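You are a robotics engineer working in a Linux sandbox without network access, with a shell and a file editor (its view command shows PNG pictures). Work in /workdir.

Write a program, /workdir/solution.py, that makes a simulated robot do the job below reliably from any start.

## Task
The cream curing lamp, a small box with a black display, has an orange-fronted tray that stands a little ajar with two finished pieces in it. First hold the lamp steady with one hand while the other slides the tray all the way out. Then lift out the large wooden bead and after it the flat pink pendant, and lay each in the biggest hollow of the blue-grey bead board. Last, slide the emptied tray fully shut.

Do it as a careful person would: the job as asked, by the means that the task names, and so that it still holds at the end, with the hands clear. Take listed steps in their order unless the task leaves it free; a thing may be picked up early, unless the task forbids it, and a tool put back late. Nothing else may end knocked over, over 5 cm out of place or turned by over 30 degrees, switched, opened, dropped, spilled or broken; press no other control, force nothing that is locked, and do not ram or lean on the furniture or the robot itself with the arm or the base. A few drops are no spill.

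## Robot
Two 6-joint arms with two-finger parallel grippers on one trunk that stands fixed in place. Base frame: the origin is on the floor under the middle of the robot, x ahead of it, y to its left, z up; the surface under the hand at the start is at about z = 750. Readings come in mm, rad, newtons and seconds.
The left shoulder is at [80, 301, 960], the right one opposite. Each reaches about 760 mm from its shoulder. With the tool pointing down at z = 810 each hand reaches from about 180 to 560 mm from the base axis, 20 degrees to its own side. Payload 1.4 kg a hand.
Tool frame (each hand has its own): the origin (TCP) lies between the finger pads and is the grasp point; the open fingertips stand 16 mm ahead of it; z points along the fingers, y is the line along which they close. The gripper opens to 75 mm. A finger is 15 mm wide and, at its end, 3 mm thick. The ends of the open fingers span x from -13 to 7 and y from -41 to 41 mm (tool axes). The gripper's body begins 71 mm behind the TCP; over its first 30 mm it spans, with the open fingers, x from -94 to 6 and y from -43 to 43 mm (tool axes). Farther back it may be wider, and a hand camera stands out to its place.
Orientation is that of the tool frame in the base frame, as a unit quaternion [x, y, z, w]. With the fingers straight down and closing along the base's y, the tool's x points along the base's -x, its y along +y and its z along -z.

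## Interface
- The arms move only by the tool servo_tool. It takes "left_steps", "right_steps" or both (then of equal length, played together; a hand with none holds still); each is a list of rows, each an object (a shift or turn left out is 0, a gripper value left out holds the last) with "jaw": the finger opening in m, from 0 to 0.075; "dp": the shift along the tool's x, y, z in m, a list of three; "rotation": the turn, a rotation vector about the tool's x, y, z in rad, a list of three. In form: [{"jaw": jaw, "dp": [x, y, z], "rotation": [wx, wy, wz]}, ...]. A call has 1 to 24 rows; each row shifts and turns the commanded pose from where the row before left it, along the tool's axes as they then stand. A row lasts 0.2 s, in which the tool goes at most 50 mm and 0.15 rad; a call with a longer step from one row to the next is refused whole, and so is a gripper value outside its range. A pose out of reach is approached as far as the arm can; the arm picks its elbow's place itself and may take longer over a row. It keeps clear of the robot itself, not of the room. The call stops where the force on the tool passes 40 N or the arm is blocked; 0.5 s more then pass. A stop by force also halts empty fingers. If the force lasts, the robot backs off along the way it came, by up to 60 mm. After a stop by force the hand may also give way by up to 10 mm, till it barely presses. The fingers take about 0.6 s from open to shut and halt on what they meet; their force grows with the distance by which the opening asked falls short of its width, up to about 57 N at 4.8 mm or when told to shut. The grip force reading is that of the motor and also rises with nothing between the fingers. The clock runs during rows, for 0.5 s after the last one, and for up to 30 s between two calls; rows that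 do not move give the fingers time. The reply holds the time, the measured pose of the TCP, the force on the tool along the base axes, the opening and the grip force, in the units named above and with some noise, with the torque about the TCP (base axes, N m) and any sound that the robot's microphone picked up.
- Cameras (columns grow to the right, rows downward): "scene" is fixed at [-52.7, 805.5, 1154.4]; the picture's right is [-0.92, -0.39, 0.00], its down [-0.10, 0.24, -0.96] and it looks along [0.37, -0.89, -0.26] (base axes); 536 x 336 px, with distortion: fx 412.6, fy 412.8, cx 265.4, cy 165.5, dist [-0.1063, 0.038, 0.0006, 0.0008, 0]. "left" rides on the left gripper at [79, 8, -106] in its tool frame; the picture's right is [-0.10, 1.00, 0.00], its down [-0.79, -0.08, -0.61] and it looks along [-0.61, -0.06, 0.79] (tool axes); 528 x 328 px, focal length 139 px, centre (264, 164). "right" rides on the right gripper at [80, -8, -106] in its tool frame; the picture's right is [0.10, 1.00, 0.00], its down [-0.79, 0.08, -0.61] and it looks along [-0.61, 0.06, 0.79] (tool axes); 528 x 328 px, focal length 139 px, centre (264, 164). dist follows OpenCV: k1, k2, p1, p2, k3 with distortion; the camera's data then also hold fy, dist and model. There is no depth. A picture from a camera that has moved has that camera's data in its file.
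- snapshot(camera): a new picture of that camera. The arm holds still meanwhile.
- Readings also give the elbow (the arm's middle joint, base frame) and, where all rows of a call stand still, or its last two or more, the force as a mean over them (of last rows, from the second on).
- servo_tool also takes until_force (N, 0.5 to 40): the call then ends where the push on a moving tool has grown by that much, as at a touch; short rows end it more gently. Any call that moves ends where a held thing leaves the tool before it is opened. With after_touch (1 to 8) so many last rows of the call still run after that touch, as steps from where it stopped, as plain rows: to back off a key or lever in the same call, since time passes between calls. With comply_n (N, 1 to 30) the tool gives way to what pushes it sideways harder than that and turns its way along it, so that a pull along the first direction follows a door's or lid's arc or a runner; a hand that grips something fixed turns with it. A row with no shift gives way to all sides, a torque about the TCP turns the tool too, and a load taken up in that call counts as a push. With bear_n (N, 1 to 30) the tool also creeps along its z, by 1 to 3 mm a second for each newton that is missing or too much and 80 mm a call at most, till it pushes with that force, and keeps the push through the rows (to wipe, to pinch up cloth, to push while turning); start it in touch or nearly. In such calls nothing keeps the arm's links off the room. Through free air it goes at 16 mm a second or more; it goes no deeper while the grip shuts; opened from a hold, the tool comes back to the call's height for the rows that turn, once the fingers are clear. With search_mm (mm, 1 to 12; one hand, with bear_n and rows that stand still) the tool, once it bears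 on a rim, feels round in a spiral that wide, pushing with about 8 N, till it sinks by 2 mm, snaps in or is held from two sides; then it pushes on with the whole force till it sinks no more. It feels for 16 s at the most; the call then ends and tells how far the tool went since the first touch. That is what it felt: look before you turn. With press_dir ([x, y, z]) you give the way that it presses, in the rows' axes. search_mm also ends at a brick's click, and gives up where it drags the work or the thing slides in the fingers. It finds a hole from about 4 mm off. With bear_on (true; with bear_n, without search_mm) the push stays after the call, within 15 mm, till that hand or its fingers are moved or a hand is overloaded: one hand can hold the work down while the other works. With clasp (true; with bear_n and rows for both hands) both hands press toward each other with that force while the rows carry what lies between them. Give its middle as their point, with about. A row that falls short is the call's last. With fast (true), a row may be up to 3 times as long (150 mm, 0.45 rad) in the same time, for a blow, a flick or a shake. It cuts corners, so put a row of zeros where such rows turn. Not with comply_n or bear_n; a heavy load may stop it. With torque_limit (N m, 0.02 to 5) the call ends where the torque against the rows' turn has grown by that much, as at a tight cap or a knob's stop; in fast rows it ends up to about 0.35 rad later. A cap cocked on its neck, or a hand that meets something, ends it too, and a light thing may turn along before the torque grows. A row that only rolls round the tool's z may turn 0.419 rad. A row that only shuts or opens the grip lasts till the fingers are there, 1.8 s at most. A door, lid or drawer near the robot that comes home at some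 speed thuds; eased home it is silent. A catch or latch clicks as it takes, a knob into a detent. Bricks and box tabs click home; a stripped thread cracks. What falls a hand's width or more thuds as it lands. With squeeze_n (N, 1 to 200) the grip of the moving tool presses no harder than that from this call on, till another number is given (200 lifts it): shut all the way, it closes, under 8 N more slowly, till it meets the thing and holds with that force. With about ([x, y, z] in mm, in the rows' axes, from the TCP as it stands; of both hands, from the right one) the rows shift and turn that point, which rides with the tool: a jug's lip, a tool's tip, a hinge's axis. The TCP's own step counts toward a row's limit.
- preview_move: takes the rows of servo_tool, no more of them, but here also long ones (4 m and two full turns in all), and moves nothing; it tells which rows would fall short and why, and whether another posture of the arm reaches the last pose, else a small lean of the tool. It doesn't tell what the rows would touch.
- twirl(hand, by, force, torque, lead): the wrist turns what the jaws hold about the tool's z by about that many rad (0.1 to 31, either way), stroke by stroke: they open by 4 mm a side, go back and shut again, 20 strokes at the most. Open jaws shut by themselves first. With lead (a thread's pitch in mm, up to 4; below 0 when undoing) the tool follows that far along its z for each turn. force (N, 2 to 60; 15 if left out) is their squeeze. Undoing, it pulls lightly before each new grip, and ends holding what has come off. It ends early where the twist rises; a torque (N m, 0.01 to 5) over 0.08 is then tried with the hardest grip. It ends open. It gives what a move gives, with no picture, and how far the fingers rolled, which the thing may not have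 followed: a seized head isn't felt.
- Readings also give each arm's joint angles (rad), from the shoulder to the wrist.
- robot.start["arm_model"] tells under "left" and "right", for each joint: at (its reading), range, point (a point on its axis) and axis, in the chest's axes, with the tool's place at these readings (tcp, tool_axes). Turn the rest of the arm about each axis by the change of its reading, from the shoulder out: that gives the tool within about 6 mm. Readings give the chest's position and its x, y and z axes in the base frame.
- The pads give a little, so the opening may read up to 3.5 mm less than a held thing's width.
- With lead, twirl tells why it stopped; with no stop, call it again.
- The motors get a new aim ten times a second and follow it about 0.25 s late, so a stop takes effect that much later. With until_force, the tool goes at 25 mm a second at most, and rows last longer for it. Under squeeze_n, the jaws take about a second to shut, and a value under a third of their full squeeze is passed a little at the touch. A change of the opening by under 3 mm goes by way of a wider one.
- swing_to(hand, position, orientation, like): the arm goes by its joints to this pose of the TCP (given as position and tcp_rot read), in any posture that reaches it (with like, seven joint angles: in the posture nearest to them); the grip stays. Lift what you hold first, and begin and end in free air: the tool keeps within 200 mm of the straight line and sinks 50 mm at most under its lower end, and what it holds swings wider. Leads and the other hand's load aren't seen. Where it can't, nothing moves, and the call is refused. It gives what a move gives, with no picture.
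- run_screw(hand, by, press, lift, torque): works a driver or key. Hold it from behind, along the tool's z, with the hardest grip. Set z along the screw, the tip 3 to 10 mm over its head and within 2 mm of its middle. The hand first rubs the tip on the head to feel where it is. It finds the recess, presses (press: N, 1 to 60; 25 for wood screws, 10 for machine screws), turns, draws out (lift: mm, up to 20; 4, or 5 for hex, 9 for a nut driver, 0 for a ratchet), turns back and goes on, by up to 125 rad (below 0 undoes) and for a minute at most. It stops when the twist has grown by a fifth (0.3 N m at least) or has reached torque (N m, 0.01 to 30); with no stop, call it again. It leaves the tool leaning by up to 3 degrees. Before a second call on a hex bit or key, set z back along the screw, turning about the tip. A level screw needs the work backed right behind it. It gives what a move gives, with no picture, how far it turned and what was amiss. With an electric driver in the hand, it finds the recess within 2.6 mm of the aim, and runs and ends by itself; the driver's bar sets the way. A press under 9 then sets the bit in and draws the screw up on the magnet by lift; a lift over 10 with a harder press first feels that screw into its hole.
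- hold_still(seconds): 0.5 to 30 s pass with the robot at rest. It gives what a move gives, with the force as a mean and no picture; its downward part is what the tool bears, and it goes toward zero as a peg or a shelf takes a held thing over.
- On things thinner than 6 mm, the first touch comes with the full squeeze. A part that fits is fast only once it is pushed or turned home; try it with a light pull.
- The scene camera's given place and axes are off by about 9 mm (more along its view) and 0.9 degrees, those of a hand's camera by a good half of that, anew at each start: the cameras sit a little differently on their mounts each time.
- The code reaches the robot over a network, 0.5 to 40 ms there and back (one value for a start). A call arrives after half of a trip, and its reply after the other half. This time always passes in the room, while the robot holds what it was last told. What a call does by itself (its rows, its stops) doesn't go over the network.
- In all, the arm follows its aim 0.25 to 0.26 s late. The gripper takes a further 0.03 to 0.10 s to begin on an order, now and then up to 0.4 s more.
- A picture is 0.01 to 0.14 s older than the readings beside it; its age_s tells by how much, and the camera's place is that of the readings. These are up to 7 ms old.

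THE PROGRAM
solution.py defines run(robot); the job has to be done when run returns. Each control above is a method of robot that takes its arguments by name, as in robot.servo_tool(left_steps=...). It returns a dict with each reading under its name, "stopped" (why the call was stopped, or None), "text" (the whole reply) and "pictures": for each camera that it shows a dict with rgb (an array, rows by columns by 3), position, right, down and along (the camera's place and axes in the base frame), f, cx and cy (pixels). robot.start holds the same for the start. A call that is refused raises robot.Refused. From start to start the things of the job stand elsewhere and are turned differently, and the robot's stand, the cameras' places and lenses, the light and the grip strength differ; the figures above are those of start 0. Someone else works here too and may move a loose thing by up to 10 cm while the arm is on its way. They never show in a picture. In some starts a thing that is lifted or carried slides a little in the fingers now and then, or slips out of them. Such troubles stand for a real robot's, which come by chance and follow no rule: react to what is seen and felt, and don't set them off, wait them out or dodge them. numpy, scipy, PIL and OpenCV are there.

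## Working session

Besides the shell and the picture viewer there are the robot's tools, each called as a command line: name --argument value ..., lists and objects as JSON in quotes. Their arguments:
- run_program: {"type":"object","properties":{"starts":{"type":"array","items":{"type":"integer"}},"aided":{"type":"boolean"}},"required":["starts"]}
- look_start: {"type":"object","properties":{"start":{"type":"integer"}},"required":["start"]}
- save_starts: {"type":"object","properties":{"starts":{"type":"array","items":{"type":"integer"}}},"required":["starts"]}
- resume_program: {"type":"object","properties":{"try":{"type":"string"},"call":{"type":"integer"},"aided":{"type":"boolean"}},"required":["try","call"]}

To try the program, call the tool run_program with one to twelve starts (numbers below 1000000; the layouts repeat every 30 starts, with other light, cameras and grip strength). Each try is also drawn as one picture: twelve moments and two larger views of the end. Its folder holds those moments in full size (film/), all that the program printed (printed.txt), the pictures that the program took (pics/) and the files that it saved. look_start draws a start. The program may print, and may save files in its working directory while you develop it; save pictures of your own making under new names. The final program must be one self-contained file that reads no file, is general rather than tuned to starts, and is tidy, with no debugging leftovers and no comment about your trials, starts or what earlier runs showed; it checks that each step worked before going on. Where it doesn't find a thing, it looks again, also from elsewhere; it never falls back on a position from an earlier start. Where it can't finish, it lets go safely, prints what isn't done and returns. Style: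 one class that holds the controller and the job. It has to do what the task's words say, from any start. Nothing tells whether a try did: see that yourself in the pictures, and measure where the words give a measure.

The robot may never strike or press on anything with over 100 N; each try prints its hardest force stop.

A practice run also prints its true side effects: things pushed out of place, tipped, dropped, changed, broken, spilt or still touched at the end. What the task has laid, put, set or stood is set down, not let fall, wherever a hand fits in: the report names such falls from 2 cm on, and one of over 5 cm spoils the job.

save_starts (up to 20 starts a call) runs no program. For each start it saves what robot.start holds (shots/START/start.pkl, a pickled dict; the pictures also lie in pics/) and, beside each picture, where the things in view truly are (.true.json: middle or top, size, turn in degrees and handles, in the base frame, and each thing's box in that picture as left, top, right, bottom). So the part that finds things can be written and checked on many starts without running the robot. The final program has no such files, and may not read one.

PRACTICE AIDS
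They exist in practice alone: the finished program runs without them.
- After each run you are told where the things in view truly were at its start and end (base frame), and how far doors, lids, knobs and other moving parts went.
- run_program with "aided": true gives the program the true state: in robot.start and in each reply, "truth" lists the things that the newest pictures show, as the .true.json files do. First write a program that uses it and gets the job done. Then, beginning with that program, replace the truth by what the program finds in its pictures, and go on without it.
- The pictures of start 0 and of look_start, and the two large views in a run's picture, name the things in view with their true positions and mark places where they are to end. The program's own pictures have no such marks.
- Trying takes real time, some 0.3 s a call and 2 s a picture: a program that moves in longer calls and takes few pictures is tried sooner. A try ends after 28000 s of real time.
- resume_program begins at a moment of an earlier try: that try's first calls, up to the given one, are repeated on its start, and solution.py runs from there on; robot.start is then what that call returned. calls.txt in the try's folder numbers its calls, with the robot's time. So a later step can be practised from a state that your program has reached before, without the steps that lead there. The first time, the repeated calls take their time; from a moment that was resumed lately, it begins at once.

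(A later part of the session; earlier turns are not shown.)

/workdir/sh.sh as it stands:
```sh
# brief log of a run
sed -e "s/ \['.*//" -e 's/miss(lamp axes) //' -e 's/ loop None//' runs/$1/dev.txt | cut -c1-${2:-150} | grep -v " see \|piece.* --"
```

run_program --starts '[3,4,6,7,8,9,10,11]' --aided true

```text
start 3: the program ran to its end; ended at 211 s after 122 calls; force stops 0; side effects: none; picture: runs/018_start3/film.png
truly, at the start (base frame, mm): uv resin lamp middle [364.0, 181.0, 790.0], turned -177.0 degrees; uv lamp tray middle [362.0, 223.0, 768.0], slid to 20.0 (shut 0.0, open 95.0); large wooden bead middle [384.0, 223.0, 771.0], turned -178.0 degrees; near bead board big well top [557.0, -36.0, 754.0], turned -52.0 degrees; resin pendant middle [347.0, 217.0, 766.0], turned -178.0 degrees; uv lamp start key middle [322.0, 209.0, 829.0], slid to -0.0 (shut 0.0, open 2.0); white triangle scoop middle [431.0, -15.0, 770.0], turned 154.0 degrees; uv resin lamp cord middle [447.0, 113.0, 763.0]; resin pendant middle [563.0, 404.0, 752.0], turned -60.0 degrees; uv resin lamp plug middle [467.0, 134.0, 780.0], turned -95.0 degrees; resin pendant middle [573.0, 439.0, 752.0], turned -85.0 degrees; metal bangle middle [575.0, 310.0, 753.0], turned -90.0 degrees; near bead board middle [522.0, -63.0, 757.0], turned -52.0 degrees; clear elastic spool middle [568.0, -152.0, 770.0], turned -53.0 degrees; dial middle [560.0, 720.0, 798.0], turned to 0.0 degrees (shut 0.0, open 355.0); kitchen timer middle [560.0, 720.0, 767.0], turned -90.0 degrees
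truly, at the end (base frame, mm): uv resin lamp middle [364.0, 181.0, 790.0], turned -177.0 degrees; uv lamp tray middle [363.0, 203.0, 768.0], slid to -0.0 (shut 0.0, open 95.0); large wooden bead middle [541.0, -15.0, 761.0], turned 136.0 degrees; near bead board big well top [558.0, -36.0, 754.0], turned -52.0 degrees; resin pendant middle [572.0, -56.0, 756.0], turned -143.0 degrees; uv lamp start key middle [323.0, 209.0, 829.0], slid to -0.0 (shut 0.0, open 2.0); lid middle [555.0, -425.0, 815.0], turned -90.0 degrees; lid middle [555.0, -500.0, 815.0], turned -90.0 degrees; jar of blue pony beads middle [555.0, -425.0, 784.0], turned -90.0 degrees; jar of lilac round beads middle [555.0, -500.0, 784.0], turned -90.0 degrees; resin pendant middle [563.0, 404.0, 752.0], turned -60.0 degrees; resin pendant middle [573.0, 439.0, 752.0], turned -85.0 degrees; hair claw jaw middle [576.0, -276.0, 767.0], turned to -0.0 degrees (shut 0.0, open 38.0); uv resin lamp plug middle [468.0, 132.0, 780.0], turned -98.0 degrees; metal bangle middle [575.0, 310.0, 753.0], turned -90.0 degrees; orange segment hair claw middle [577.0, -273.0, 757.0], turned -90.0 degrees
truly, parts that move: uv lamp tray slides from 0 (shut) to 95 (open) mm: 20 at the start, -0 to 95 on the way, -0 at the end; uv lamp start key slides from 0 (shut) to 2 (open) mm: -0 at the start, -0 to -0 on the way, -0 at the end; dial turns from 0 (shut) to 355 (open) degrees: 0 at the start, 0 to 0 on the way, 0 at the end; hair claw jaw turns from 0 (shut) to 38 (open) degrees: -0 at the start, -0 to -0 on the way, -0 at the end; cleaner start key slides from 0 (shut) to 2 (open) mm: -0 at the start, -0 to -0 on the way, -0 at the end
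The job is done.

start 4: the program ran to its end; ended at 211 s after 112 calls; force stops 0; side effects: none; picture: runs/018_start4/film.png
truly, at the start (base frame, mm): uv resin lamp middle [346.0, -50.0, 790.0], turned -147.0 degrees; uv lamp tray middle [324.0, -14.0, 768.0], slid to 20.0 (shut 0.0, open 95.0); large wooden bead middle [342.0, -2.0, 771.0], turned -147.0 degrees; near bead board big well top [274.0, -318.0, 754.0], turned -2.0 degrees; resin pendant middle [314.0, -27.0, 766.0], turned -147.0 degrees; uv lamp start key middle [297.0, -46.0, 829.0], slid to -0.0 (shut 0.0, open 2.0); uv resin lamp cord middle [465.0, -81.0, 774.0]; near bead board middle [272.0, -363.0, 757.0], turned -2.0 degrees; clear elastic spool middle [370.0, -385.0, 770.0], turned -3.0 degrees; uv resin lamp plug middle [537.0, -84.0, 771.0], turned -136.0 degrees; white triangle scoop middle [176.0, -402.0, 770.0], turned -156.0 degrees; metal bangle middle [555.0, -187.0, 753.0], turned -135.0 degrees; resin pendant middle [613.0, -112.0, 752.0], turned -105.0 degrees; resin pendant middle [645.0, -95.0, 752.0], turned -130.0 degrees; cleaner start key middle [660.0, -295.0, 801.0], slid to -0.0 (shut 0.0, open 2.0); pouch drawstring middle [211.0, -611.0, 753.0]
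truly, at the end (base frame, mm): uv resin lamp middle [346.0, -49.0, 790.0], turned -147.0 degrees; uv lamp tray middle [335.0, -31.0, 768.0], slid to -0.0 (shut 0.0, open 95.0); large wooden bead middle [296.0, -321.0, 761.0], turned 170.0 degrees; near bead board big well top [274.0, -318.0, 754.0], turned -2.0 degrees; resin pendant middle [252.0, -315.0, 756.0], turned 30.0 degrees; white triangle scoop middle [176.0, -402.0, 770.0], turned -156.0 degrees; near bead board middle [272.0, -363.0, 757.0], turned -2.0 degrees; clear elastic spool middle [370.0, -385.0, 770.0], turned -3.0 degrees; hair claw jaw middle [142.0, -602.0, 767.0], turned to -0.0 degrees (shut 0.0, open 38.0); pouch drawstring middle [211.0, -611.0, 753.0]; orange segment hair claw middle [144.0, -601.0, 757.0], turned -135.0 degrees; cotton drawstring pouch middle [143.0, -614.0, 752.0], its own corners [[133.0, -537.0, 756.0], [65.0, -608.0, 756.0], [144.0, -687.0, 750.0], [211.0, -627.0, 752.0]], 100% lying open; pouch drawstring middle [124.0, -684.0, 752.0]; lid middle [21.0, -693.0, 815.0], turned -135.0 degrees; long steel tweezers middle [530.0, -602.0, 780.0], turned 2.0 degrees; brown bead strand middle [177.0, -743.0, 760.0]
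truly, parts that move: uv lamp tray slides from 0 (shut) to 95 (open) mm: 20 at the start, -0 to 95 on the way, -0 at the end; uv lamp start key slides from 0 (shut) to 2 (open) mm: -0 at the start, -0 to -0 on the way, -0 at the end; cleaner start key slides from 0 (shut) to 2 (open) mm: -0 at the start, -0 to -0 on the way, -0 at the end; tweezer arm turns from 0 (shut) to 8 (open) degrees: -0 at the start, -0 to -0 on the way, -0 at the end; hair claw jaw turns from 0 (shut) to 38 (open) degrees: -0 at the start, -0 to -0 on the way, -0 at the end; cleaner lid turns from 0 (shut) to 102 (open) degrees: -0 at the start, -0 to -0 on the way, -0 at the end
The job is done.

start 6: the program ran to its end; ended at 684 s after 315 calls; force stops 0; side effects: none; picture: runs/018_start6/film.png
truly, at the start (base frame, mm): uv resin lamp middle [383.0, 171.0, 790.0], turned -4.0 degrees; uv lamp tray middle [380.0, 129.0, 768.0], slid to 20.0 (shut 0.0, open 95.0); large wooden bead middle [358.0, 131.0, 771.0], turned -4.0 degrees; near bead board big well top [443.0, -68.0, 754.0], turned 23.0 degrees; resin pendant middle [395.0, 133.0, 766.0], turned -4.0 degrees; uv lamp start key middle [420.0, 138.0, 829.0], slid to -0.0 (shut 0.0, open 2.0); uv resin lamp cord middle [346.0, 287.0, 769.0]; white triangle scoop middle [391.0, -185.0, 770.0], turned -130.0 degrees; uv resin lamp plug middle [440.0, 320.0, 771.0], turned -90.0 degrees; near bead board middle [461.0, -109.0, 757.0], turned 23.0 degrees; metal bangle middle [525.0, 260.0, 753.0], turned -90.0 degrees; clear elastic spool middle [558.0, -87.0, 770.0], turned 23.0 degrees; resin pendant middle [513.0, 355.0, 752.0], turned -60.0 degrees; resin pendant middle [523.0, 389.0, 752.0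], turned -85.0 degrees; hair claw jaw middle [526.0, -326.0, 767.0], turned to -0.0 degrees (shut 0.0, open 38.0); orange segment hair claw middle [527.0, -323.0, 757.0], turned -90.0 degrees
truly, at the end (base frame, mm): uv resin lamp middle [383.0, 171.0, 790.0], turned -4.0 degrees; uv lamp tray middle [374.0, 54.0, 768.0], slid to 95.0 (shut 0.0, open 95.0); large wooden bead middle [418.0, -85.0, 761.0], turned -47.0 degrees; near bead board big well top [443.0, -68.0, 754.0], turned 23.0 degrees; resin pendant middle [422.0, -72.0, 766.0], turned 34.0 degrees; uv resin lamp cord middle [346.0, 287.0, 769.0]; uv resin lamp plug middle [440.0, 320.0, 771.0], turned -90.0 degrees; lid middle [505.0, -475.0, 815.0], turned -90.0 degrees; lid middle [505.0, -550.0, 815.0], turned -90.0 degrees; jar of blue pony beads middle [505.0, -475.0, 784.0], turned -90.0 degrees; white triangle scoop middle [392.0, -186.0, 770.0], turned -130.0 degrees; jar of lilac round beads middle [505.0, -550.0, 784.0], turned -90.0 degrees; resin pendant middle [513.0, 355.0, 752.0], turned -60.0 degrees; resin pendant middle [523.0, 389.0, 752.0], turned -85.0 degrees; uv lamp start key middle [421.0, 138.0, 829.0], slid to -0.0 (shut 0.0, open 2.0); hair claw jaw middle [526.0, -326.0, 767.0], turned to -0.0 degrees (shut 0.0, open 38.0)
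truly, parts that move: uv lamp tray slides from 0 (shut) to 95 (open) mm: 20 at the start, 20 to 95 on the way, 95 at the end; uv lamp start key slides from 0 (shut) to 2 (open) mm: -0 at the start, -0 to -0 on the way, -0 at the end; hair claw jaw turns from 0 (shut) to 38 (open) degrees: -0 at the start, -0 to -0 on the way, -0 at the end; cleaner start key slides from 0 (shut) to 2 (open) mm: -0 at the start, -0 to -0 on the way, -0 at the end; dial turns from 0 (shut) to 355 (open) degrees: 0 at the start, 0 to 0 on the way, 0 at the end; cleaner lid turns from 0 (shut) to 102 (open) degrees: -0 at the start, -0 to -0 on the way, -0 at the end; tweezer arm turns from 0 (shut) to 8 (open) degrees: -0 at the start, -0 to -0 on the way, -0 at the end
Trouble: the pendant was not found.
Trouble: no hand can bring the pendant to the hollow.
Trouble: the pendant was not found.
Trouble: no hand can bring the pendant to the hollow.
Trouble: no hand can bring the pendant to the hollow.
Trouble: the pendant was not found.
Trouble: no hand can bring the pendant to the hollow.
Trouble: no hand can bring the pendant to the hollow.
Trouble: no hand can bring the pendant to the hollow.
Trouble: no hand can bring the pendant to the hollow.
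Trouble: no hand can bring the pendant to the hollow.
Not done: lay the pendant in the big hollow; shut the tray; see that the bead still lies in the big hollow; see that the pendant still lies in the big hollow.

start 7: the program ran to its end; ended at 333 s after 178 calls; force stops 0; side effects: none; picture: runs/018_start7/film.png
truly, at the start (base frame, mm): uv resin lamp middle [556.0, 127.0, 790.0], turned -127.0 degrees; uv lamp tray middle [522.0, 153.0, 768.0], slid to 20.0 (shut 0.0, open 95.0); large wooden bead middle [535.0, 170.0, 771.0], turned -127.0 degrees; near bead board big well top [614.0, -147.0, 754.0], turned -135.0 degrees; resin pendant middle [517.0, 138.0, 766.0], turned -127.0 degrees; uv lamp start key middle [508.0, 113.0, 829.0], slid to -0.0 (shut 0.0, open 2.0); lid middle [304.0, -339.0, 815.0], turned -135.0 degrees; hair claw jaw middle [425.0, -249.0, 767.0], turned to -0.0 degrees (shut 0.0, open 38.0); clear elastic spool middle [500.0, -173.0, 770.0], turned -135.0 degrees; orange segment hair claw middle [427.0, -247.0, 757.0], turned -135.0 degrees; jar of blue pony beads middle [304.0, -339.0, 784.0], turned -135.0 degrees; cotton drawstring pouch middle [426.0, -260.0, 752.0], its own corners [[416.0, -184.0, 756.0], [348.0, -255.0, 756.0], [427.0, -333.0, 750.0], [494.0, -274.0, 752.0]], 100% lying open; lid middle [251.0, -392.0, 815.0], turned -135.0 degrees; pouch drawstring middle [407.0, -331.0, 752.0]; pouch drawstring middle [494.0, -257.0, 753.0]; jar of lilac round beads middle [251.0, -392.0, 784.0], turned -135.0 degrees
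truly, at the end (base frame, mm): uv resin lamp middle [556.0, 127.0, 790.0], turned -127.0 degrees; uv lamp tray middle [538.0, 140.0, 768.0], slid to -0.0 (shut 0.0, open 95.0); large wooden bead middle [592.0, -170.0, 761.0], turned 107.0 degrees; near bead board big well top [614.0, -147.0, 754.0], turned -135.0 degrees; resin pendant middle [628.0, -135.0, 756.0], turned -112.0 degrees; lid middle [251.0, -392.0, 815.0], turned -135.0 degrees; lid middle [304.0, -339.0, 815.0], turned -135.0 degrees; jar of lilac round beads middle [251.0, -392.0, 784.0], turned -135.0 degrees; jar of blue pony beads middle [304.0, -339.0, 784.0], turned -135.0 degrees; teaspoon middle [318.0, -410.0, 757.0], turned -131.0 degrees; kitchen scale middle [184.0, -559.0, 759.0], turned -135.0 degrees; kitchen scale tare button middle [84.0, -537.0, 769.0], slid to -0.0 (shut 0.0, open 2.0); pouch drawstring middle [407.0, -331.0, 752.0]; lid middle [368.0, -658.0, 815.0], turned -135.0 degrees; jade bead strand middle [431.0, -545.0, 760.0]; ash pearl box middle [478.0, -494.0, 769.0], turned -134.0 degrees
truly, parts that move: uv lamp tray slides from 0 (shut) to 95 (open) mm: 20 at the start, -0 to 95 on the way, -0 at the end; uv lamp start key slides from 0 (shut) to 2 (open) mm: -0 at the start, -0 to -0 on the way, -0 at the end; hair claw jaw turns from 0 (shut) to 38 (open) degrees: -0 at the start, -0 to -0 on the way, -0 at the end; press ram slides from -1 (shut) to 19 (open) mm: 0 at the start, 0 to 0 on the way, 0 at the end; press lever turns from 0 (shut) to 76 (open) degrees: -0 at the start, -0 to -0 on the way, -0 at the end; tweezer arm turns from 0 (shut) to 8 (open) degrees: -0 at the start, -0 to -0 on the way, -0 at the end; kitchen scale tare button slides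 from 0 (shut) to 2 (open) mm: -0 at the start, -0 to -0 on the way, -0 at the end
The job is done.

start 8: the program ran to its end; ended at 223 s after 122 calls; force stops 0; side effects: none; picture: runs/018_start8/film.png
truly, at the start (base frame, mm): uv resin lamp middle [358.0, 205.0, 794.0], turned 9.0 degrees; uv lamp tray middle [364.0, 165.0, 769.0], slid to 21.0 (shut 0.0, open 95.0); near bead board big well top [471.0, -116.0, 754.0], turned 95.0 degrees; resin pendant middle [381.0, 157.0, 766.0], turned 10.0 degrees; uv lamp start key middle [402.0, 179.0, 831.0], slid to -0.0 (shut 0.0, open 2.0); uv resin lamp cord middle [367.0, 282.0, 761.0]; uv resin lamp plug middle [440.0, 318.0, 771.0], turned -91.0 degrees; clear elastic spool middle [525.0, -13.0, 770.0], turned 95.0 degrees; near bead board middle [516.0, -112.0, 757.0], turned 95.0 degrees; metal bangle middle [525.0, 260.0, 753.0], turned -90.0 degrees; white triangle scoop middle [567.0, -202.0, 770.0], turned -59.0 degrees; resin pendant middle [513.0, 354.0, 752.0], turned -60.0 degrees; hair claw jaw middle [526.0, -326.0, 767.0], turned to -0.0 degrees (shut 0.0, open 38.0); resin pendant middle [523.0, 389.0, 752.0], turned -85.0 degrees; orange segment hair claw middle [527.0, -323.0, 757.0], turned -90.0 degrees; cotton drawstring pouch middle [535.0, -333.0, 752.0], its own corners [[474.0, -286.0, 756.0], [476.0, -384.0, 756.0], [587.0, -384.0, 750.0], [592.0, -295.0, 752.0]], 100% lying open
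truly, at the end (base frame, mm): uv resin lamp middle [357.0, 205.0, 793.0], turned 10.0 degrees; uv lamp tray middle [361.0, 185.0, 770.0], slid to 0.0 (shut 0.0, open 95.0); large wooden bead middle [470.0, -98.0, 761.0], turned -56.0 degrees; near bead board big well top [471.0, -116.0, 754.0], turned 95.0 degrees; resin pendant middle [477.0, -136.0, 756.0], turned -49.0 degrees; uv resin lamp cord middle [366.0, 283.0, 761.0]; uv resin lamp plug middle [440.0, 318.0, 771.0], turned -92.0 degrees; lid middle [505.0, -475.0, 815.0], turned -90.0 degrees; uv lamp start key middle [402.0, 180.0, 830.0], slid to -0.0 (shut 0.0, open 2.0); lid middle [505.0, -550.0, 815.0], turned -90.0 degrees; jar of blue pony beads middle [505.0, -475.0, 784.0], turned -90.0 degrees; resin pendant middle [513.0, 354.0, 752.0], turned -60.0 degrees; resin pendant middle [523.0, 389.0, 752.0], turned -85.0 degrees; jar of lilac round beads middle [505.0, -550.0, 784.0], turned -90.0 degrees; hair claw jaw middle [526.0, -326.0, 767.0], turned to -0.0 degrees (shut 0.0, open 38.0); orange segment hair claw middle [527.0, -323.0, 757.0], turned -90.0 degrees
truly, parts that move: uv lamp tray slides from 0 (shut) to 95 (open) mm: 21 at the start, -0 to 95 on the way, 0 at the end; uv lamp start key slides from 0 (shut) to 2 (open) mm: -0 at the start, -0 to -0 on the way, -0 at the end; hair claw jaw turns from 0 (shut) to 38 (open) degrees: -0 at the start, -0 to -0 on the way, -0 at the end; dial turns from 0 (shut) to 355 (open) degrees: 0 at the start, 0 to 0 on the way, 0 at the end; cleaner start key slides from 0 (shut) to 2 (open) mm: -0 at the start, -0 to -0 on the way, -0 at the end; cleaner lid turns from 0 (shut) to 102 (open) degrees: -0 at the start, -0 to -0 on the way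, -0 at the end
Trouble: the pendant is no longer where it was.
The job is done.

start 9: the program ran to its end; ended at 220 s after 125 calls; force stops 0; side effects: none; picture: runs/018_start9/film.png
truly, at the start (base frame, mm): uv resin lamp middle [294.0, 137.0, 790.0], turned -5.0 degrees; uv lamp tray middle [290.0, 95.0, 768.0], slid to 20.1 (shut 0.0, open 95.0); large wooden bead middle [268.0, 96.0, 771.0], turned -4.0 degrees; near bead board big well top [439.0, -104.0, 754.0], turned 14.0 degrees; resin pendant middle [306.0, 99.0, 766.0], turned -4.0 degrees; uv lamp start key middle [331.0, 103.0, 829.0], slid to -0.0 (shut 0.0, open 2.0); white triangle scoop middle [369.0, -211.0, 770.0], turned -140.0 degrees; uv resin lamp cord middle [324.0, 265.0, 761.0]; near bead board middle [450.0, -147.0, 757.0], turned 14.0 degrees; uv resin lamp plug middle [434.0, 316.0, 771.0], turned -91.0 degrees; clear elastic spool middle [550.0, -141.0, 770.0], turned 14.0 degrees; metal bangle middle [525.0, 260.0, 753.0], turned -90.0 degrees; hair claw jaw middle [526.0, -326.0, 767.0], turned to -0.0 degrees (shut 0.0, open 38.0); resin pendant middle [513.0, 354.0, 752.0], turned -60.0 degrees; orange segment hair claw middle [527.0, -323.0, 757.0], turned -90.0 degrees; cotton drawstring pouch middle [535.0, -333.0, 752.0], its own corners [[474.0, -286.0, 756.0], [476.0, -384.0, 756.0], [587.0, -384.0, 750.0], [592.0, -295.0, 752.0]], 100% lying open
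truly, at the end (base frame, mm): uv resin lamp middle [294.0, 137.0, 790.0], turned -5.0 degrees; uv lamp tray middle [292.0, 115.0, 768.0], slid to -0.0 (shut 0.0, open 95.0); large wooden bead middle [410.0, -112.0, 761.0], turned 16.0 degrees; near bead board big well top [439.0, -104.0, 754.0], turned 14.0 degrees; resin pendant middle [460.0, -98.0, 756.0], turned -61.0 degrees; uv resin lamp cord middle [324.0, 265.0, 761.0]; uv resin lamp plug middle [434.0, 316.0, 771.0], turned -91.0 degrees; lid middle [505.0, -475.0, 815.0], turned -90.0 degrees; white triangle scoop middle [369.0, -211.0, 770.0], turned -140.0 degrees; lid middle [505.0, -550.0, 815.0], turned -90.0 degrees; jar of blue pony beads middle [505.0, -475.0, 784.0], turned -90.0 degrees; jar of lilac round beads middle [505.0, -550.0, 784.0], turned -90.0 degrees; resin pendant middle [513.0, 354.0, 752.0], turned -60.0 degrees; resin pendant middle [523.0, 389.0, 752.0], turned -85.0 degrees; uv lamp start key middle [331.0, 103.0, 829.0], slid to -0.0 (shut 0.0, open 2.0); hair claw jaw middle [526.0, -326.0, 767.0], turned to -0.0 degrees (shut 0.0, open 38.0)
truly, parts that move: uv lamp tray slides from 0 (shut) to 95 (open) mm: 20.1 at the start, -0 to 95 on the way, -0 at the end; uv lamp start key slides from 0 (shut) to 2 (open) mm: -0 at the start, -0 to -0 on the way, -0 at the end; hair claw jaw turns from 0 (shut) to 38 (open) degrees: -0 at the start, -0 to -0 on the way, -0 at the end; dial turns from 0 (shut) to 355 (open) degrees: 0 at the start, 0 to 0 on the way, 0 at the end; cleaner start key slides from 0 (shut) to 2 (open) mm: -0 at the start, -0 to -0 on the way, -0 at the end
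Trouble: the right hand was stopped: stopped in row 8 (right hand): the held thing left the tool; the commanded pose is now the measured one.
Trouble: the pendant slipped out of the fingers.
The job is done.

start 10: the program ran to its end; ended at 215 s after 120 calls; force stops 0; side effects: none; picture: runs/018_start10/film.png
truly, at the start (base frame, mm): uv resin lamp middle [416.0, -58.0, 790.0], turned -123.0 degrees; uv lamp tray middle [381.0, -35.0, 768.0], slid to 20.0 (shut 0.0, open 95.0); large wooden bead middle [393.0, -17.0, 771.0], turned -123.0 degrees; near bead board big well top [298.0, -399.0, 754.0], turned 36.0 degrees; resin pendant middle [377.0, -50.0, 766.0], turned -123.0 degrees; uv lamp start key middle [369.0, -75.0, 829.0], slid to -0.0 (shut 0.0, open 2.0); clear elastic spool middle [415.0, -392.0, 770.0], turned 36.0 degrees; near bead board middle [325.0, -435.0, 757.0], turned 36.0 degrees; uv resin lamp cord middle [541.0, -57.0, 779.0]; white triangle scoop middle [273.0, -525.0, 770.0], turned -118.0 degrees; metal bangle middle [626.0, -187.0, 753.0], turned -135.0 degrees; uv resin lamp plug middle [608.0, -84.0, 771.0], turned -135.0 degrees; pouch drawstring middle [282.0, -611.0, 753.0]; hair claw jaw middle [213.0, -602.0, 767.0], turned to -0.0 degrees (shut 0.0, open 38.0); orange segment hair claw middle [215.0, -601.0, 757.0], turned -135.0 degrees; cotton drawstring pouch middle [214.0, -614.0, 752.0], its own corners [[204.0, -537.0, 756.0], [136.0, -608.0, 756.0], [215.0, -687.0, 750.0], [281.0, -627.0, 752.0]], 100% lying open
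truly, at the end (base frame, mm): uv resin lamp middle [416.0, -58.0, 790.0], turned -123.0 degrees; uv lamp tray middle [397.0, -45.0, 768.0], slid to 1.1 (shut 0.0, open 95.0); large wooden bead middle [314.0, -387.0, 761.0], turned 171.0 degrees; near bead board big well top [298.0, -399.0, 754.0], turned 36.0 degrees; resin pendant middle [284.0, -414.0, 756.0], turned -159.0 degrees; near bead board middle [325.0, -435.0, 757.0], turned 36.0 degrees; white triangle scoop middle [273.0, -525.0, 770.0], turned -118.0 degrees; clear elastic spool middle [415.0, -392.0, 770.0], turned 36.0 degrees; hair claw jaw middle [213.0, -602.0, 767.0], turned to -0.0 degrees (shut 0.0, open 38.0); orange segment hair claw middle [215.0, -601.0, 757.0], turned -135.0 degrees; pouch drawstring middle [282.0, -611.0, 753.0]; cotton drawstring pouch middle [214.0, -614.0, 752.0], its own corners [[204.0, -537.0, 756.0], [136.0, -608.0, 756.0], [215.0, -687.0, 750.0], [281.0, -627.0, 752.0]], 100% lying open; lid middle [92.0, -693.0, 815.0], turned -135.0 degrees; pouch drawstring middle [195.0, -684.0, 752.0]; jar of blue pony beads middle [92.0, -693.0, 784.0], turned -135.0 degrees; uv lamp start key middle [369.0, -75.0, 829.0], slid to -0.0 (shut 0.0, open 2.0)
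truly, parts that move: uv lamp tray slides from 0 (shut) to 95 (open) mm: 20 at the start, 1.1 to 95 on the way, 1.1 at the end; uv lamp start key slides from 0 (shut) to 2 (open) mm: -0 at the start, -0 to -0 on the way, -0 at the end; hair claw jaw turns from 0 (shut) to 38 (open) degrees: -0 at the start, -0 to -0 on the way, -0 at the end; tweezer arm turns from 0 (shut) to 8 (open) degrees: -0 at the start, -0 to -0 on the way, -0 at the end; cleaner start key slides from 0 (shut) to 2 (open) mm: -0 at the start, -0 to -0 on the way, -0 at the end; cleaner lid turns from 0 (shut) to 102 (open) degrees: -0 at the start, -0 to -0 on the way, -0 at the end
The job is done.

start 11: the program ran to its end; ended at 221 s after 114 calls; force stops 0; side effects: none; picture: runs/018_start11/film.png
truly, at the start (base frame, mm): uv resin lamp middle [300.0, 155.0, 790.0], turned -13.0 degrees; uv lamp tray middle [290.0, 114.0, 768.0], slid to 20.0 (shut 0.0, open 95.0); large wooden bead middle [269.0, 119.0, 771.0], turned -13.0 degrees; near bead board big well top [507.0, -82.0, 754.0], turned -14.0 degrees; resin pendant middle [306.0, 116.0, 766.0], turned -13.0 degrees; white triangle scoop middle [395.0, -144.0, 770.0], turned -167.0 degrees; uv lamp start key middle [332.0, 117.0, 829.0], slid to -0.0 (shut 0.0, open 2.0); near bead board middle [497.0, -125.0, 757.0], turned -14.0 degrees; uv resin lamp cord middle [322.0, 261.0, 771.0]; clear elastic spool middle [588.0, -166.0, 770.0], turned -14.0 degrees; uv resin lamp plug middle [440.0, 270.0, 771.0], turned -90.0 degrees; hair claw jaw middle [526.0, -376.0, 767.0], turned to -0.0 degrees (shut 0.0, open 38.0); orange segment hair claw middle [527.0, -373.0, 757.0], turned -90.0 degrees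; cotton drawstring pouch middle [535.0, -383.0, 752.0], its own corners [[474.0, -336.0, 756.0], [476.0, -434.0, 756.0], [587.0, -434.0, 750.0], [592.0, -345.0, 752.0]], 100% lying open; metal bangle middle [525.0, 210.0, 753.0], turned -90.0 degrees; resin pendant middle [513.0, 304.0, 752.0], turned -60.0 degrees
truly, at the end (base frame, mm): uv resin lamp middle [300.0, 155.0, 790.0], turned -13.0 degrees; uv lamp tray middle [295.0, 133.0, 768.0], slid to -0.0 (shut 0.0, open 95.0); large wooden bead middle [475.0, -77.0, 761.0], turned 37.0 degrees; near bead board big well top [507.0, -82.0, 754.0], turned -14.0 degrees; resin pendant middle [530.0, -84.0, 756.0], turned -56.0 degrees; uv resin lamp cord middle [322.0, 261.0, 771.0]; uv resin lamp plug middle [440.0, 270.0, 771.0], turned -90.0 degrees; lid middle [505.0, -525.0, 815.0], turned -90.0 degrees; jar of blue pony beads middle [505.0, -525.0, 784.0], turned -90.0 degrees; uv lamp start key middle [332.0, 117.0, 829.0], slid to -0.0 (shut 0.0, open 2.0); lid middle [505.0, -600.0, 815.0], turned -90.0 degrees; hair claw jaw middle [526.0, -376.0, 767.0], turned to -0.0 degrees (shut 0.0, open 38.0); resin pendant middle [523.0, 339.0, 752.0], turned -85.0 degrees; orange segment hair claw middle [527.0, -373.0, 757.0], turned -90.0 degrees; resin pendant middle [513.0, 304.0, 752.0], turned -60.0 degrees; cotton drawstring pouch middle [535.0, -383.0, 752.0], its own corners [[474.0, -336.0, 756.0], [476.0, -434.0, 756.0], [587.0, -434.0, 750.0], [592.0, -345.0, 752.0]], 100% lying open
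truly, parts that move: uv lamp tray slides from 0 (shut) to 95 (open) mm: 20 at the start, -0 to 94.9 on the way, -0 at the end; uv lamp start key slides from 0 (shut) to 2 (open) mm: -0 at the start, -0 to -0 on the way, -0 at the end; hair claw jaw turns from 0 (shut) to 38 (open) degrees: -0 at the start, -0 to -0 on the way, -0 at the end; tweezer arm turns from 0 (shut) to 8 (open) degrees: -0 at the start, -0 to -0 on the way, -0 at the end; dial turns from 0 (shut) to 355 (open) degrees: 0 at the start, 0 to 0 on the way, 0 at the end; cleaner lid turns from 0 (shut) to 102 (open) degrees: -0 at the start, -0 to -0 on the way, -0 at the end; cleaner start key slides from 0 (shut) to 2 (open) mm: -0 at the start, -0 to -0 on the way, -0 at the end
The job is done.
```

```bash
cd /workdir && sh sh.sh 018_start6 170 | head -70
```

```text
[22 t23] plan 0.6 right [-3.7  7.8  0.   0.1  0.1  0. ] [-5.6 36.5 94.5] 0.3
[28 t34] hold left [0.  1.  2.8] F [-1.8  1.6  7.6] slant 14.4 w 0.0
[41 t47] hook right [-0.  -1.6 -2.2] F [-0.6 -0.6  1.5] slant 7.1 w 40.0
[43 t49] under way right [-0.3 -4.   0.8] F [ 3.9  5.7 -0.3] slant 7.6 w 40.0
[46 t54] leaned right [-2.6  0.8 -1.8] F [ 4.   4.2 -1.6] slant 8.9 w 40.0
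[60 t74] piece right bead tray [-26.5 -88.   14. ] err [-3.9  1.3 -5.8] 1
[61 t74] piece right pendant tray [  16.2 -116.1   14. ] loop 90.0 err [-3.5 -2.  -1.2] 1
[62 t74] direct right 1.1 0.5 0.2 0.4
[65 t78] piece right bead tray [-26.9 -86.5  14. ] err [-3.8  2.5 -5.7] 1
[69 t80] piece right bead tray [-27.2 -87.9  14. ] err [-4.2  1.2 -5.7] 1
[73 t84] lower right [-0.2 -0.7 -4.3] F [ 0.6 -1.   2.8] slant 28.6 w 35.0
[75 t85] pick right [-0.5 -0.2 -4.6] F [-3.  -4.4  0.9] slant 28.6 w 35.0
[77 t87] gripped right [-0.9 -1.7 -4.6] F [-0.6 -1.3  0.1] slant 28.6 w 17.6
[89 t101] lower right [ 1.6 -0.9 -4.7] F [-2.3 -2.3  4. ] slant 22.9 w 17.6
[91 t102] lay right [-0.1 -2.7 -6.3] F [2.6 0.4 1.2] slant 22.9 w 17.6
[99 t110] piece right bead big hollow [-28.9  44.6   4. ] err [-5.2  1.5 -6.9] 1
[106 t117] piece right bead table [428.6   2.4   0. ] err [ 11.6  82.4 -11. ] 1
[107 t117] piece right pendant tray [  15.8 -115.5   14. ] loop 90.0 err [-3.4 -1.7 -1.2] 1
[108 t117] direct left 0.9 0.3 0.2 0.3
[113 t129] piece left pendant tray [  15.  -117.3   14. ] loop 90.0 err [-5.  -3.2 -1.2] 1
[117 t131] piece left pendant tray [  14.8 -117.5   14. ] loop 90.0 err [-5.3 -3.4 -1.2] 1
[121 t136] lower left [-0.3  0.9 -0.1] F [ 0.9 -0.   2. ] slant 17.2 w 43.0
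[123 t136] pick left [-0.2  0.9 -0.1] F [ 1.1 -0.5  0.5] slant 17.2 w 43.0
[125 t138] gripped left [-1.4  1.6 -0.6] F [-0.5  1.   0.8] slant 17.2 w 25.9
[137 t154] lower left [  0.1   1.5 -12.5] F [-1.7  1.7  6.9] slant 17.2 w 25.9
[139 t156] lower left [ -1.5   0.  -12. ] F [ 2.6 -3.   7.8] slant 17.2 w 25.9
[141 t159] lower left [ -0.4   2.  -12.1] F [-1.1  0.5  7.4] slant 17.2 w 25.9
[143 t160] lay left [  0.5   1.9 -13.4] F [-5.5  4.   3.1] slant 17.2 w 25.9
[152 t172] piece left bead big hollow [-28.2  39.3   4. ] err [-2.6  0.5 -6.9] 1
[171 t184] piece left pendant big hollow [-22.   41.7   4. ] loop 210.0 err [ -2.3  -7.1 -11.8] 1
[176 t187] piece left bead big hollow [-30.5  38.3   4. ] err [-5.6 -0.6 -6.7] 1
[195 t220] piece left pendant table [709.2  82.6   0. ] loop 260.0 err [287.2 154.6 -16. ] 1
[206 t228] piece left bead table [317.1   8.7   0. ] err [-100.9   93.7  -11. ] 1
>>> Trouble: the pendant was not found.
[279 t294] piece right bead table [425.4   4.9   0. ] err [  7.4  89.9 -11. ] 1
[334 t350] piece right pendant table [776.2 108.4   0. ] loop 110.0 err [354.2 180.4 -16. ] 1
[347 t362] piece left pendant table [713.1  82.2   0. ] loop 250.0 err [291.1 154.2 -16. ] 2
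[352 t365] piece left bead table [718.8  38.2   0. ] err [300.8 123.2 -11. ] 1
[353 t365] piece left pendant table [711.8  82.6   0. ] loop 80.0 err [289.8 154.6 -16. ] 1
>>> Trouble: no hand can bring the pendant to the hollow.
[369 t380] piece left pendant table [709.9  84.1   0. ] loop 240.0 err [287.9 156.1 -16. ] 1
[388 t394] piece left pendant tray [  54.7 -153.9   14. ] loop 160.0 err [-3.7 87.3 -3. ] 1
[400 t402] piece left pendant table [770.7  73.7   0. ] loop 260.0 err [348.7 145.7 -16. ] 1
[412 t408] piece left pendant table [712.4  86.8   0. ] loop 80.0 err [290.4 158.8 -16. ] 1
[425 t420] piece right pendant table [780.1 113.    0. ] loop 120.0 err [358.1 185.  -16. ] 1
>>> Trouble: the pendant was not found.
[461 t463] piece left pendant table [709.8  82.7   0. ] loop 70.0 err [287.8 154.7 -16. ] 1
>>> Trouble: no hand can bring the pendant to the hollow.
[471 t476] piece left pendant table [711.7  85.8   0. ] loop 270.0 err [289.7 157.8 -16. ] 1
>>> Trouble: no hand can bring the pendant to the hollow.
[498 t499] piece left bead big hollow [-30.8  38.8   4. ] err [-7.4  0.7 -6.3] 1
[506 t507] piece left pendant table [774.9  70.8   0. ] loop 240.0 err [352.9 142.8 -16. ] 1
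[518 t513] piece left pendant big hollow [-21.3  37.7   4. ] loop 210.0 err [ -2.4  -9.6 -11.3] 1
[531 t528] piece right pendant table [ 784.8 -108.4    0. ] loop 130.0 err [362.8 -36.4 -16. ] 2
>>> Trouble: the pendant was not found.
[571 t566] piece left pendant table [715.1  95.9   0. ] loop 210.0 err [293.1 167.9 -16. ] 1
[576 t569] piece left bead table [717.6  42.8   0. ] err [299.6 127.8 -11. ] 1
[577 t569] piece left pendant table [711.1  86.7   0. ] loop 280.0 err [289.1 158.7 -16. ] 1
>>> Trouble: no hand can bring the pendant to the hollow.
[595 t594] piece left pendant table [774.6  83.1   0. ] loop 70.0 err [ 261.6 -271.9   -2. ] 1
[607 t599] piece left pendant table [305.4   7.9   0. ] loop 340.0 err [-116.6   79.9  -16. ] 1
[619 t612] piece left bead big hollow [-30.2  39.2   4. ] err [-7.2  1.4 -6.2] 1
[632 t621] piece left pendant table [711.9  86.7   0. ] loop 280.0 err [289.9 158.7 -16. ] 2
[637 t623] piece left bead table [718.3  37.    0. ] err [300.3 122.  -11. ] 1
[645 t633] piece right pendant table [ 784.2 -109.1    0. ] loop 130.0 err [362.2 -37.1 -16. ] 2
[651 t635] piece right pendant table [ 785.4 -113.2    0. ] loop 140.0 err [363.4 -41.2 -16. ] 1
>>> Trouble: no hand can bring the pendant to the hollow.
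[662 t650] piece right pendant table [ 783.1 -113.1    0. ] loop 140.0 err [361.1 -41.1 -16. ] 1
>>> Trouble: no hand can bring the pendant to the hollow.
[672 t659] piece right pendant table [ 783.6 -112.3    0. ] loop 140.0 err [361.6 -40.3 -16. ] 1
```

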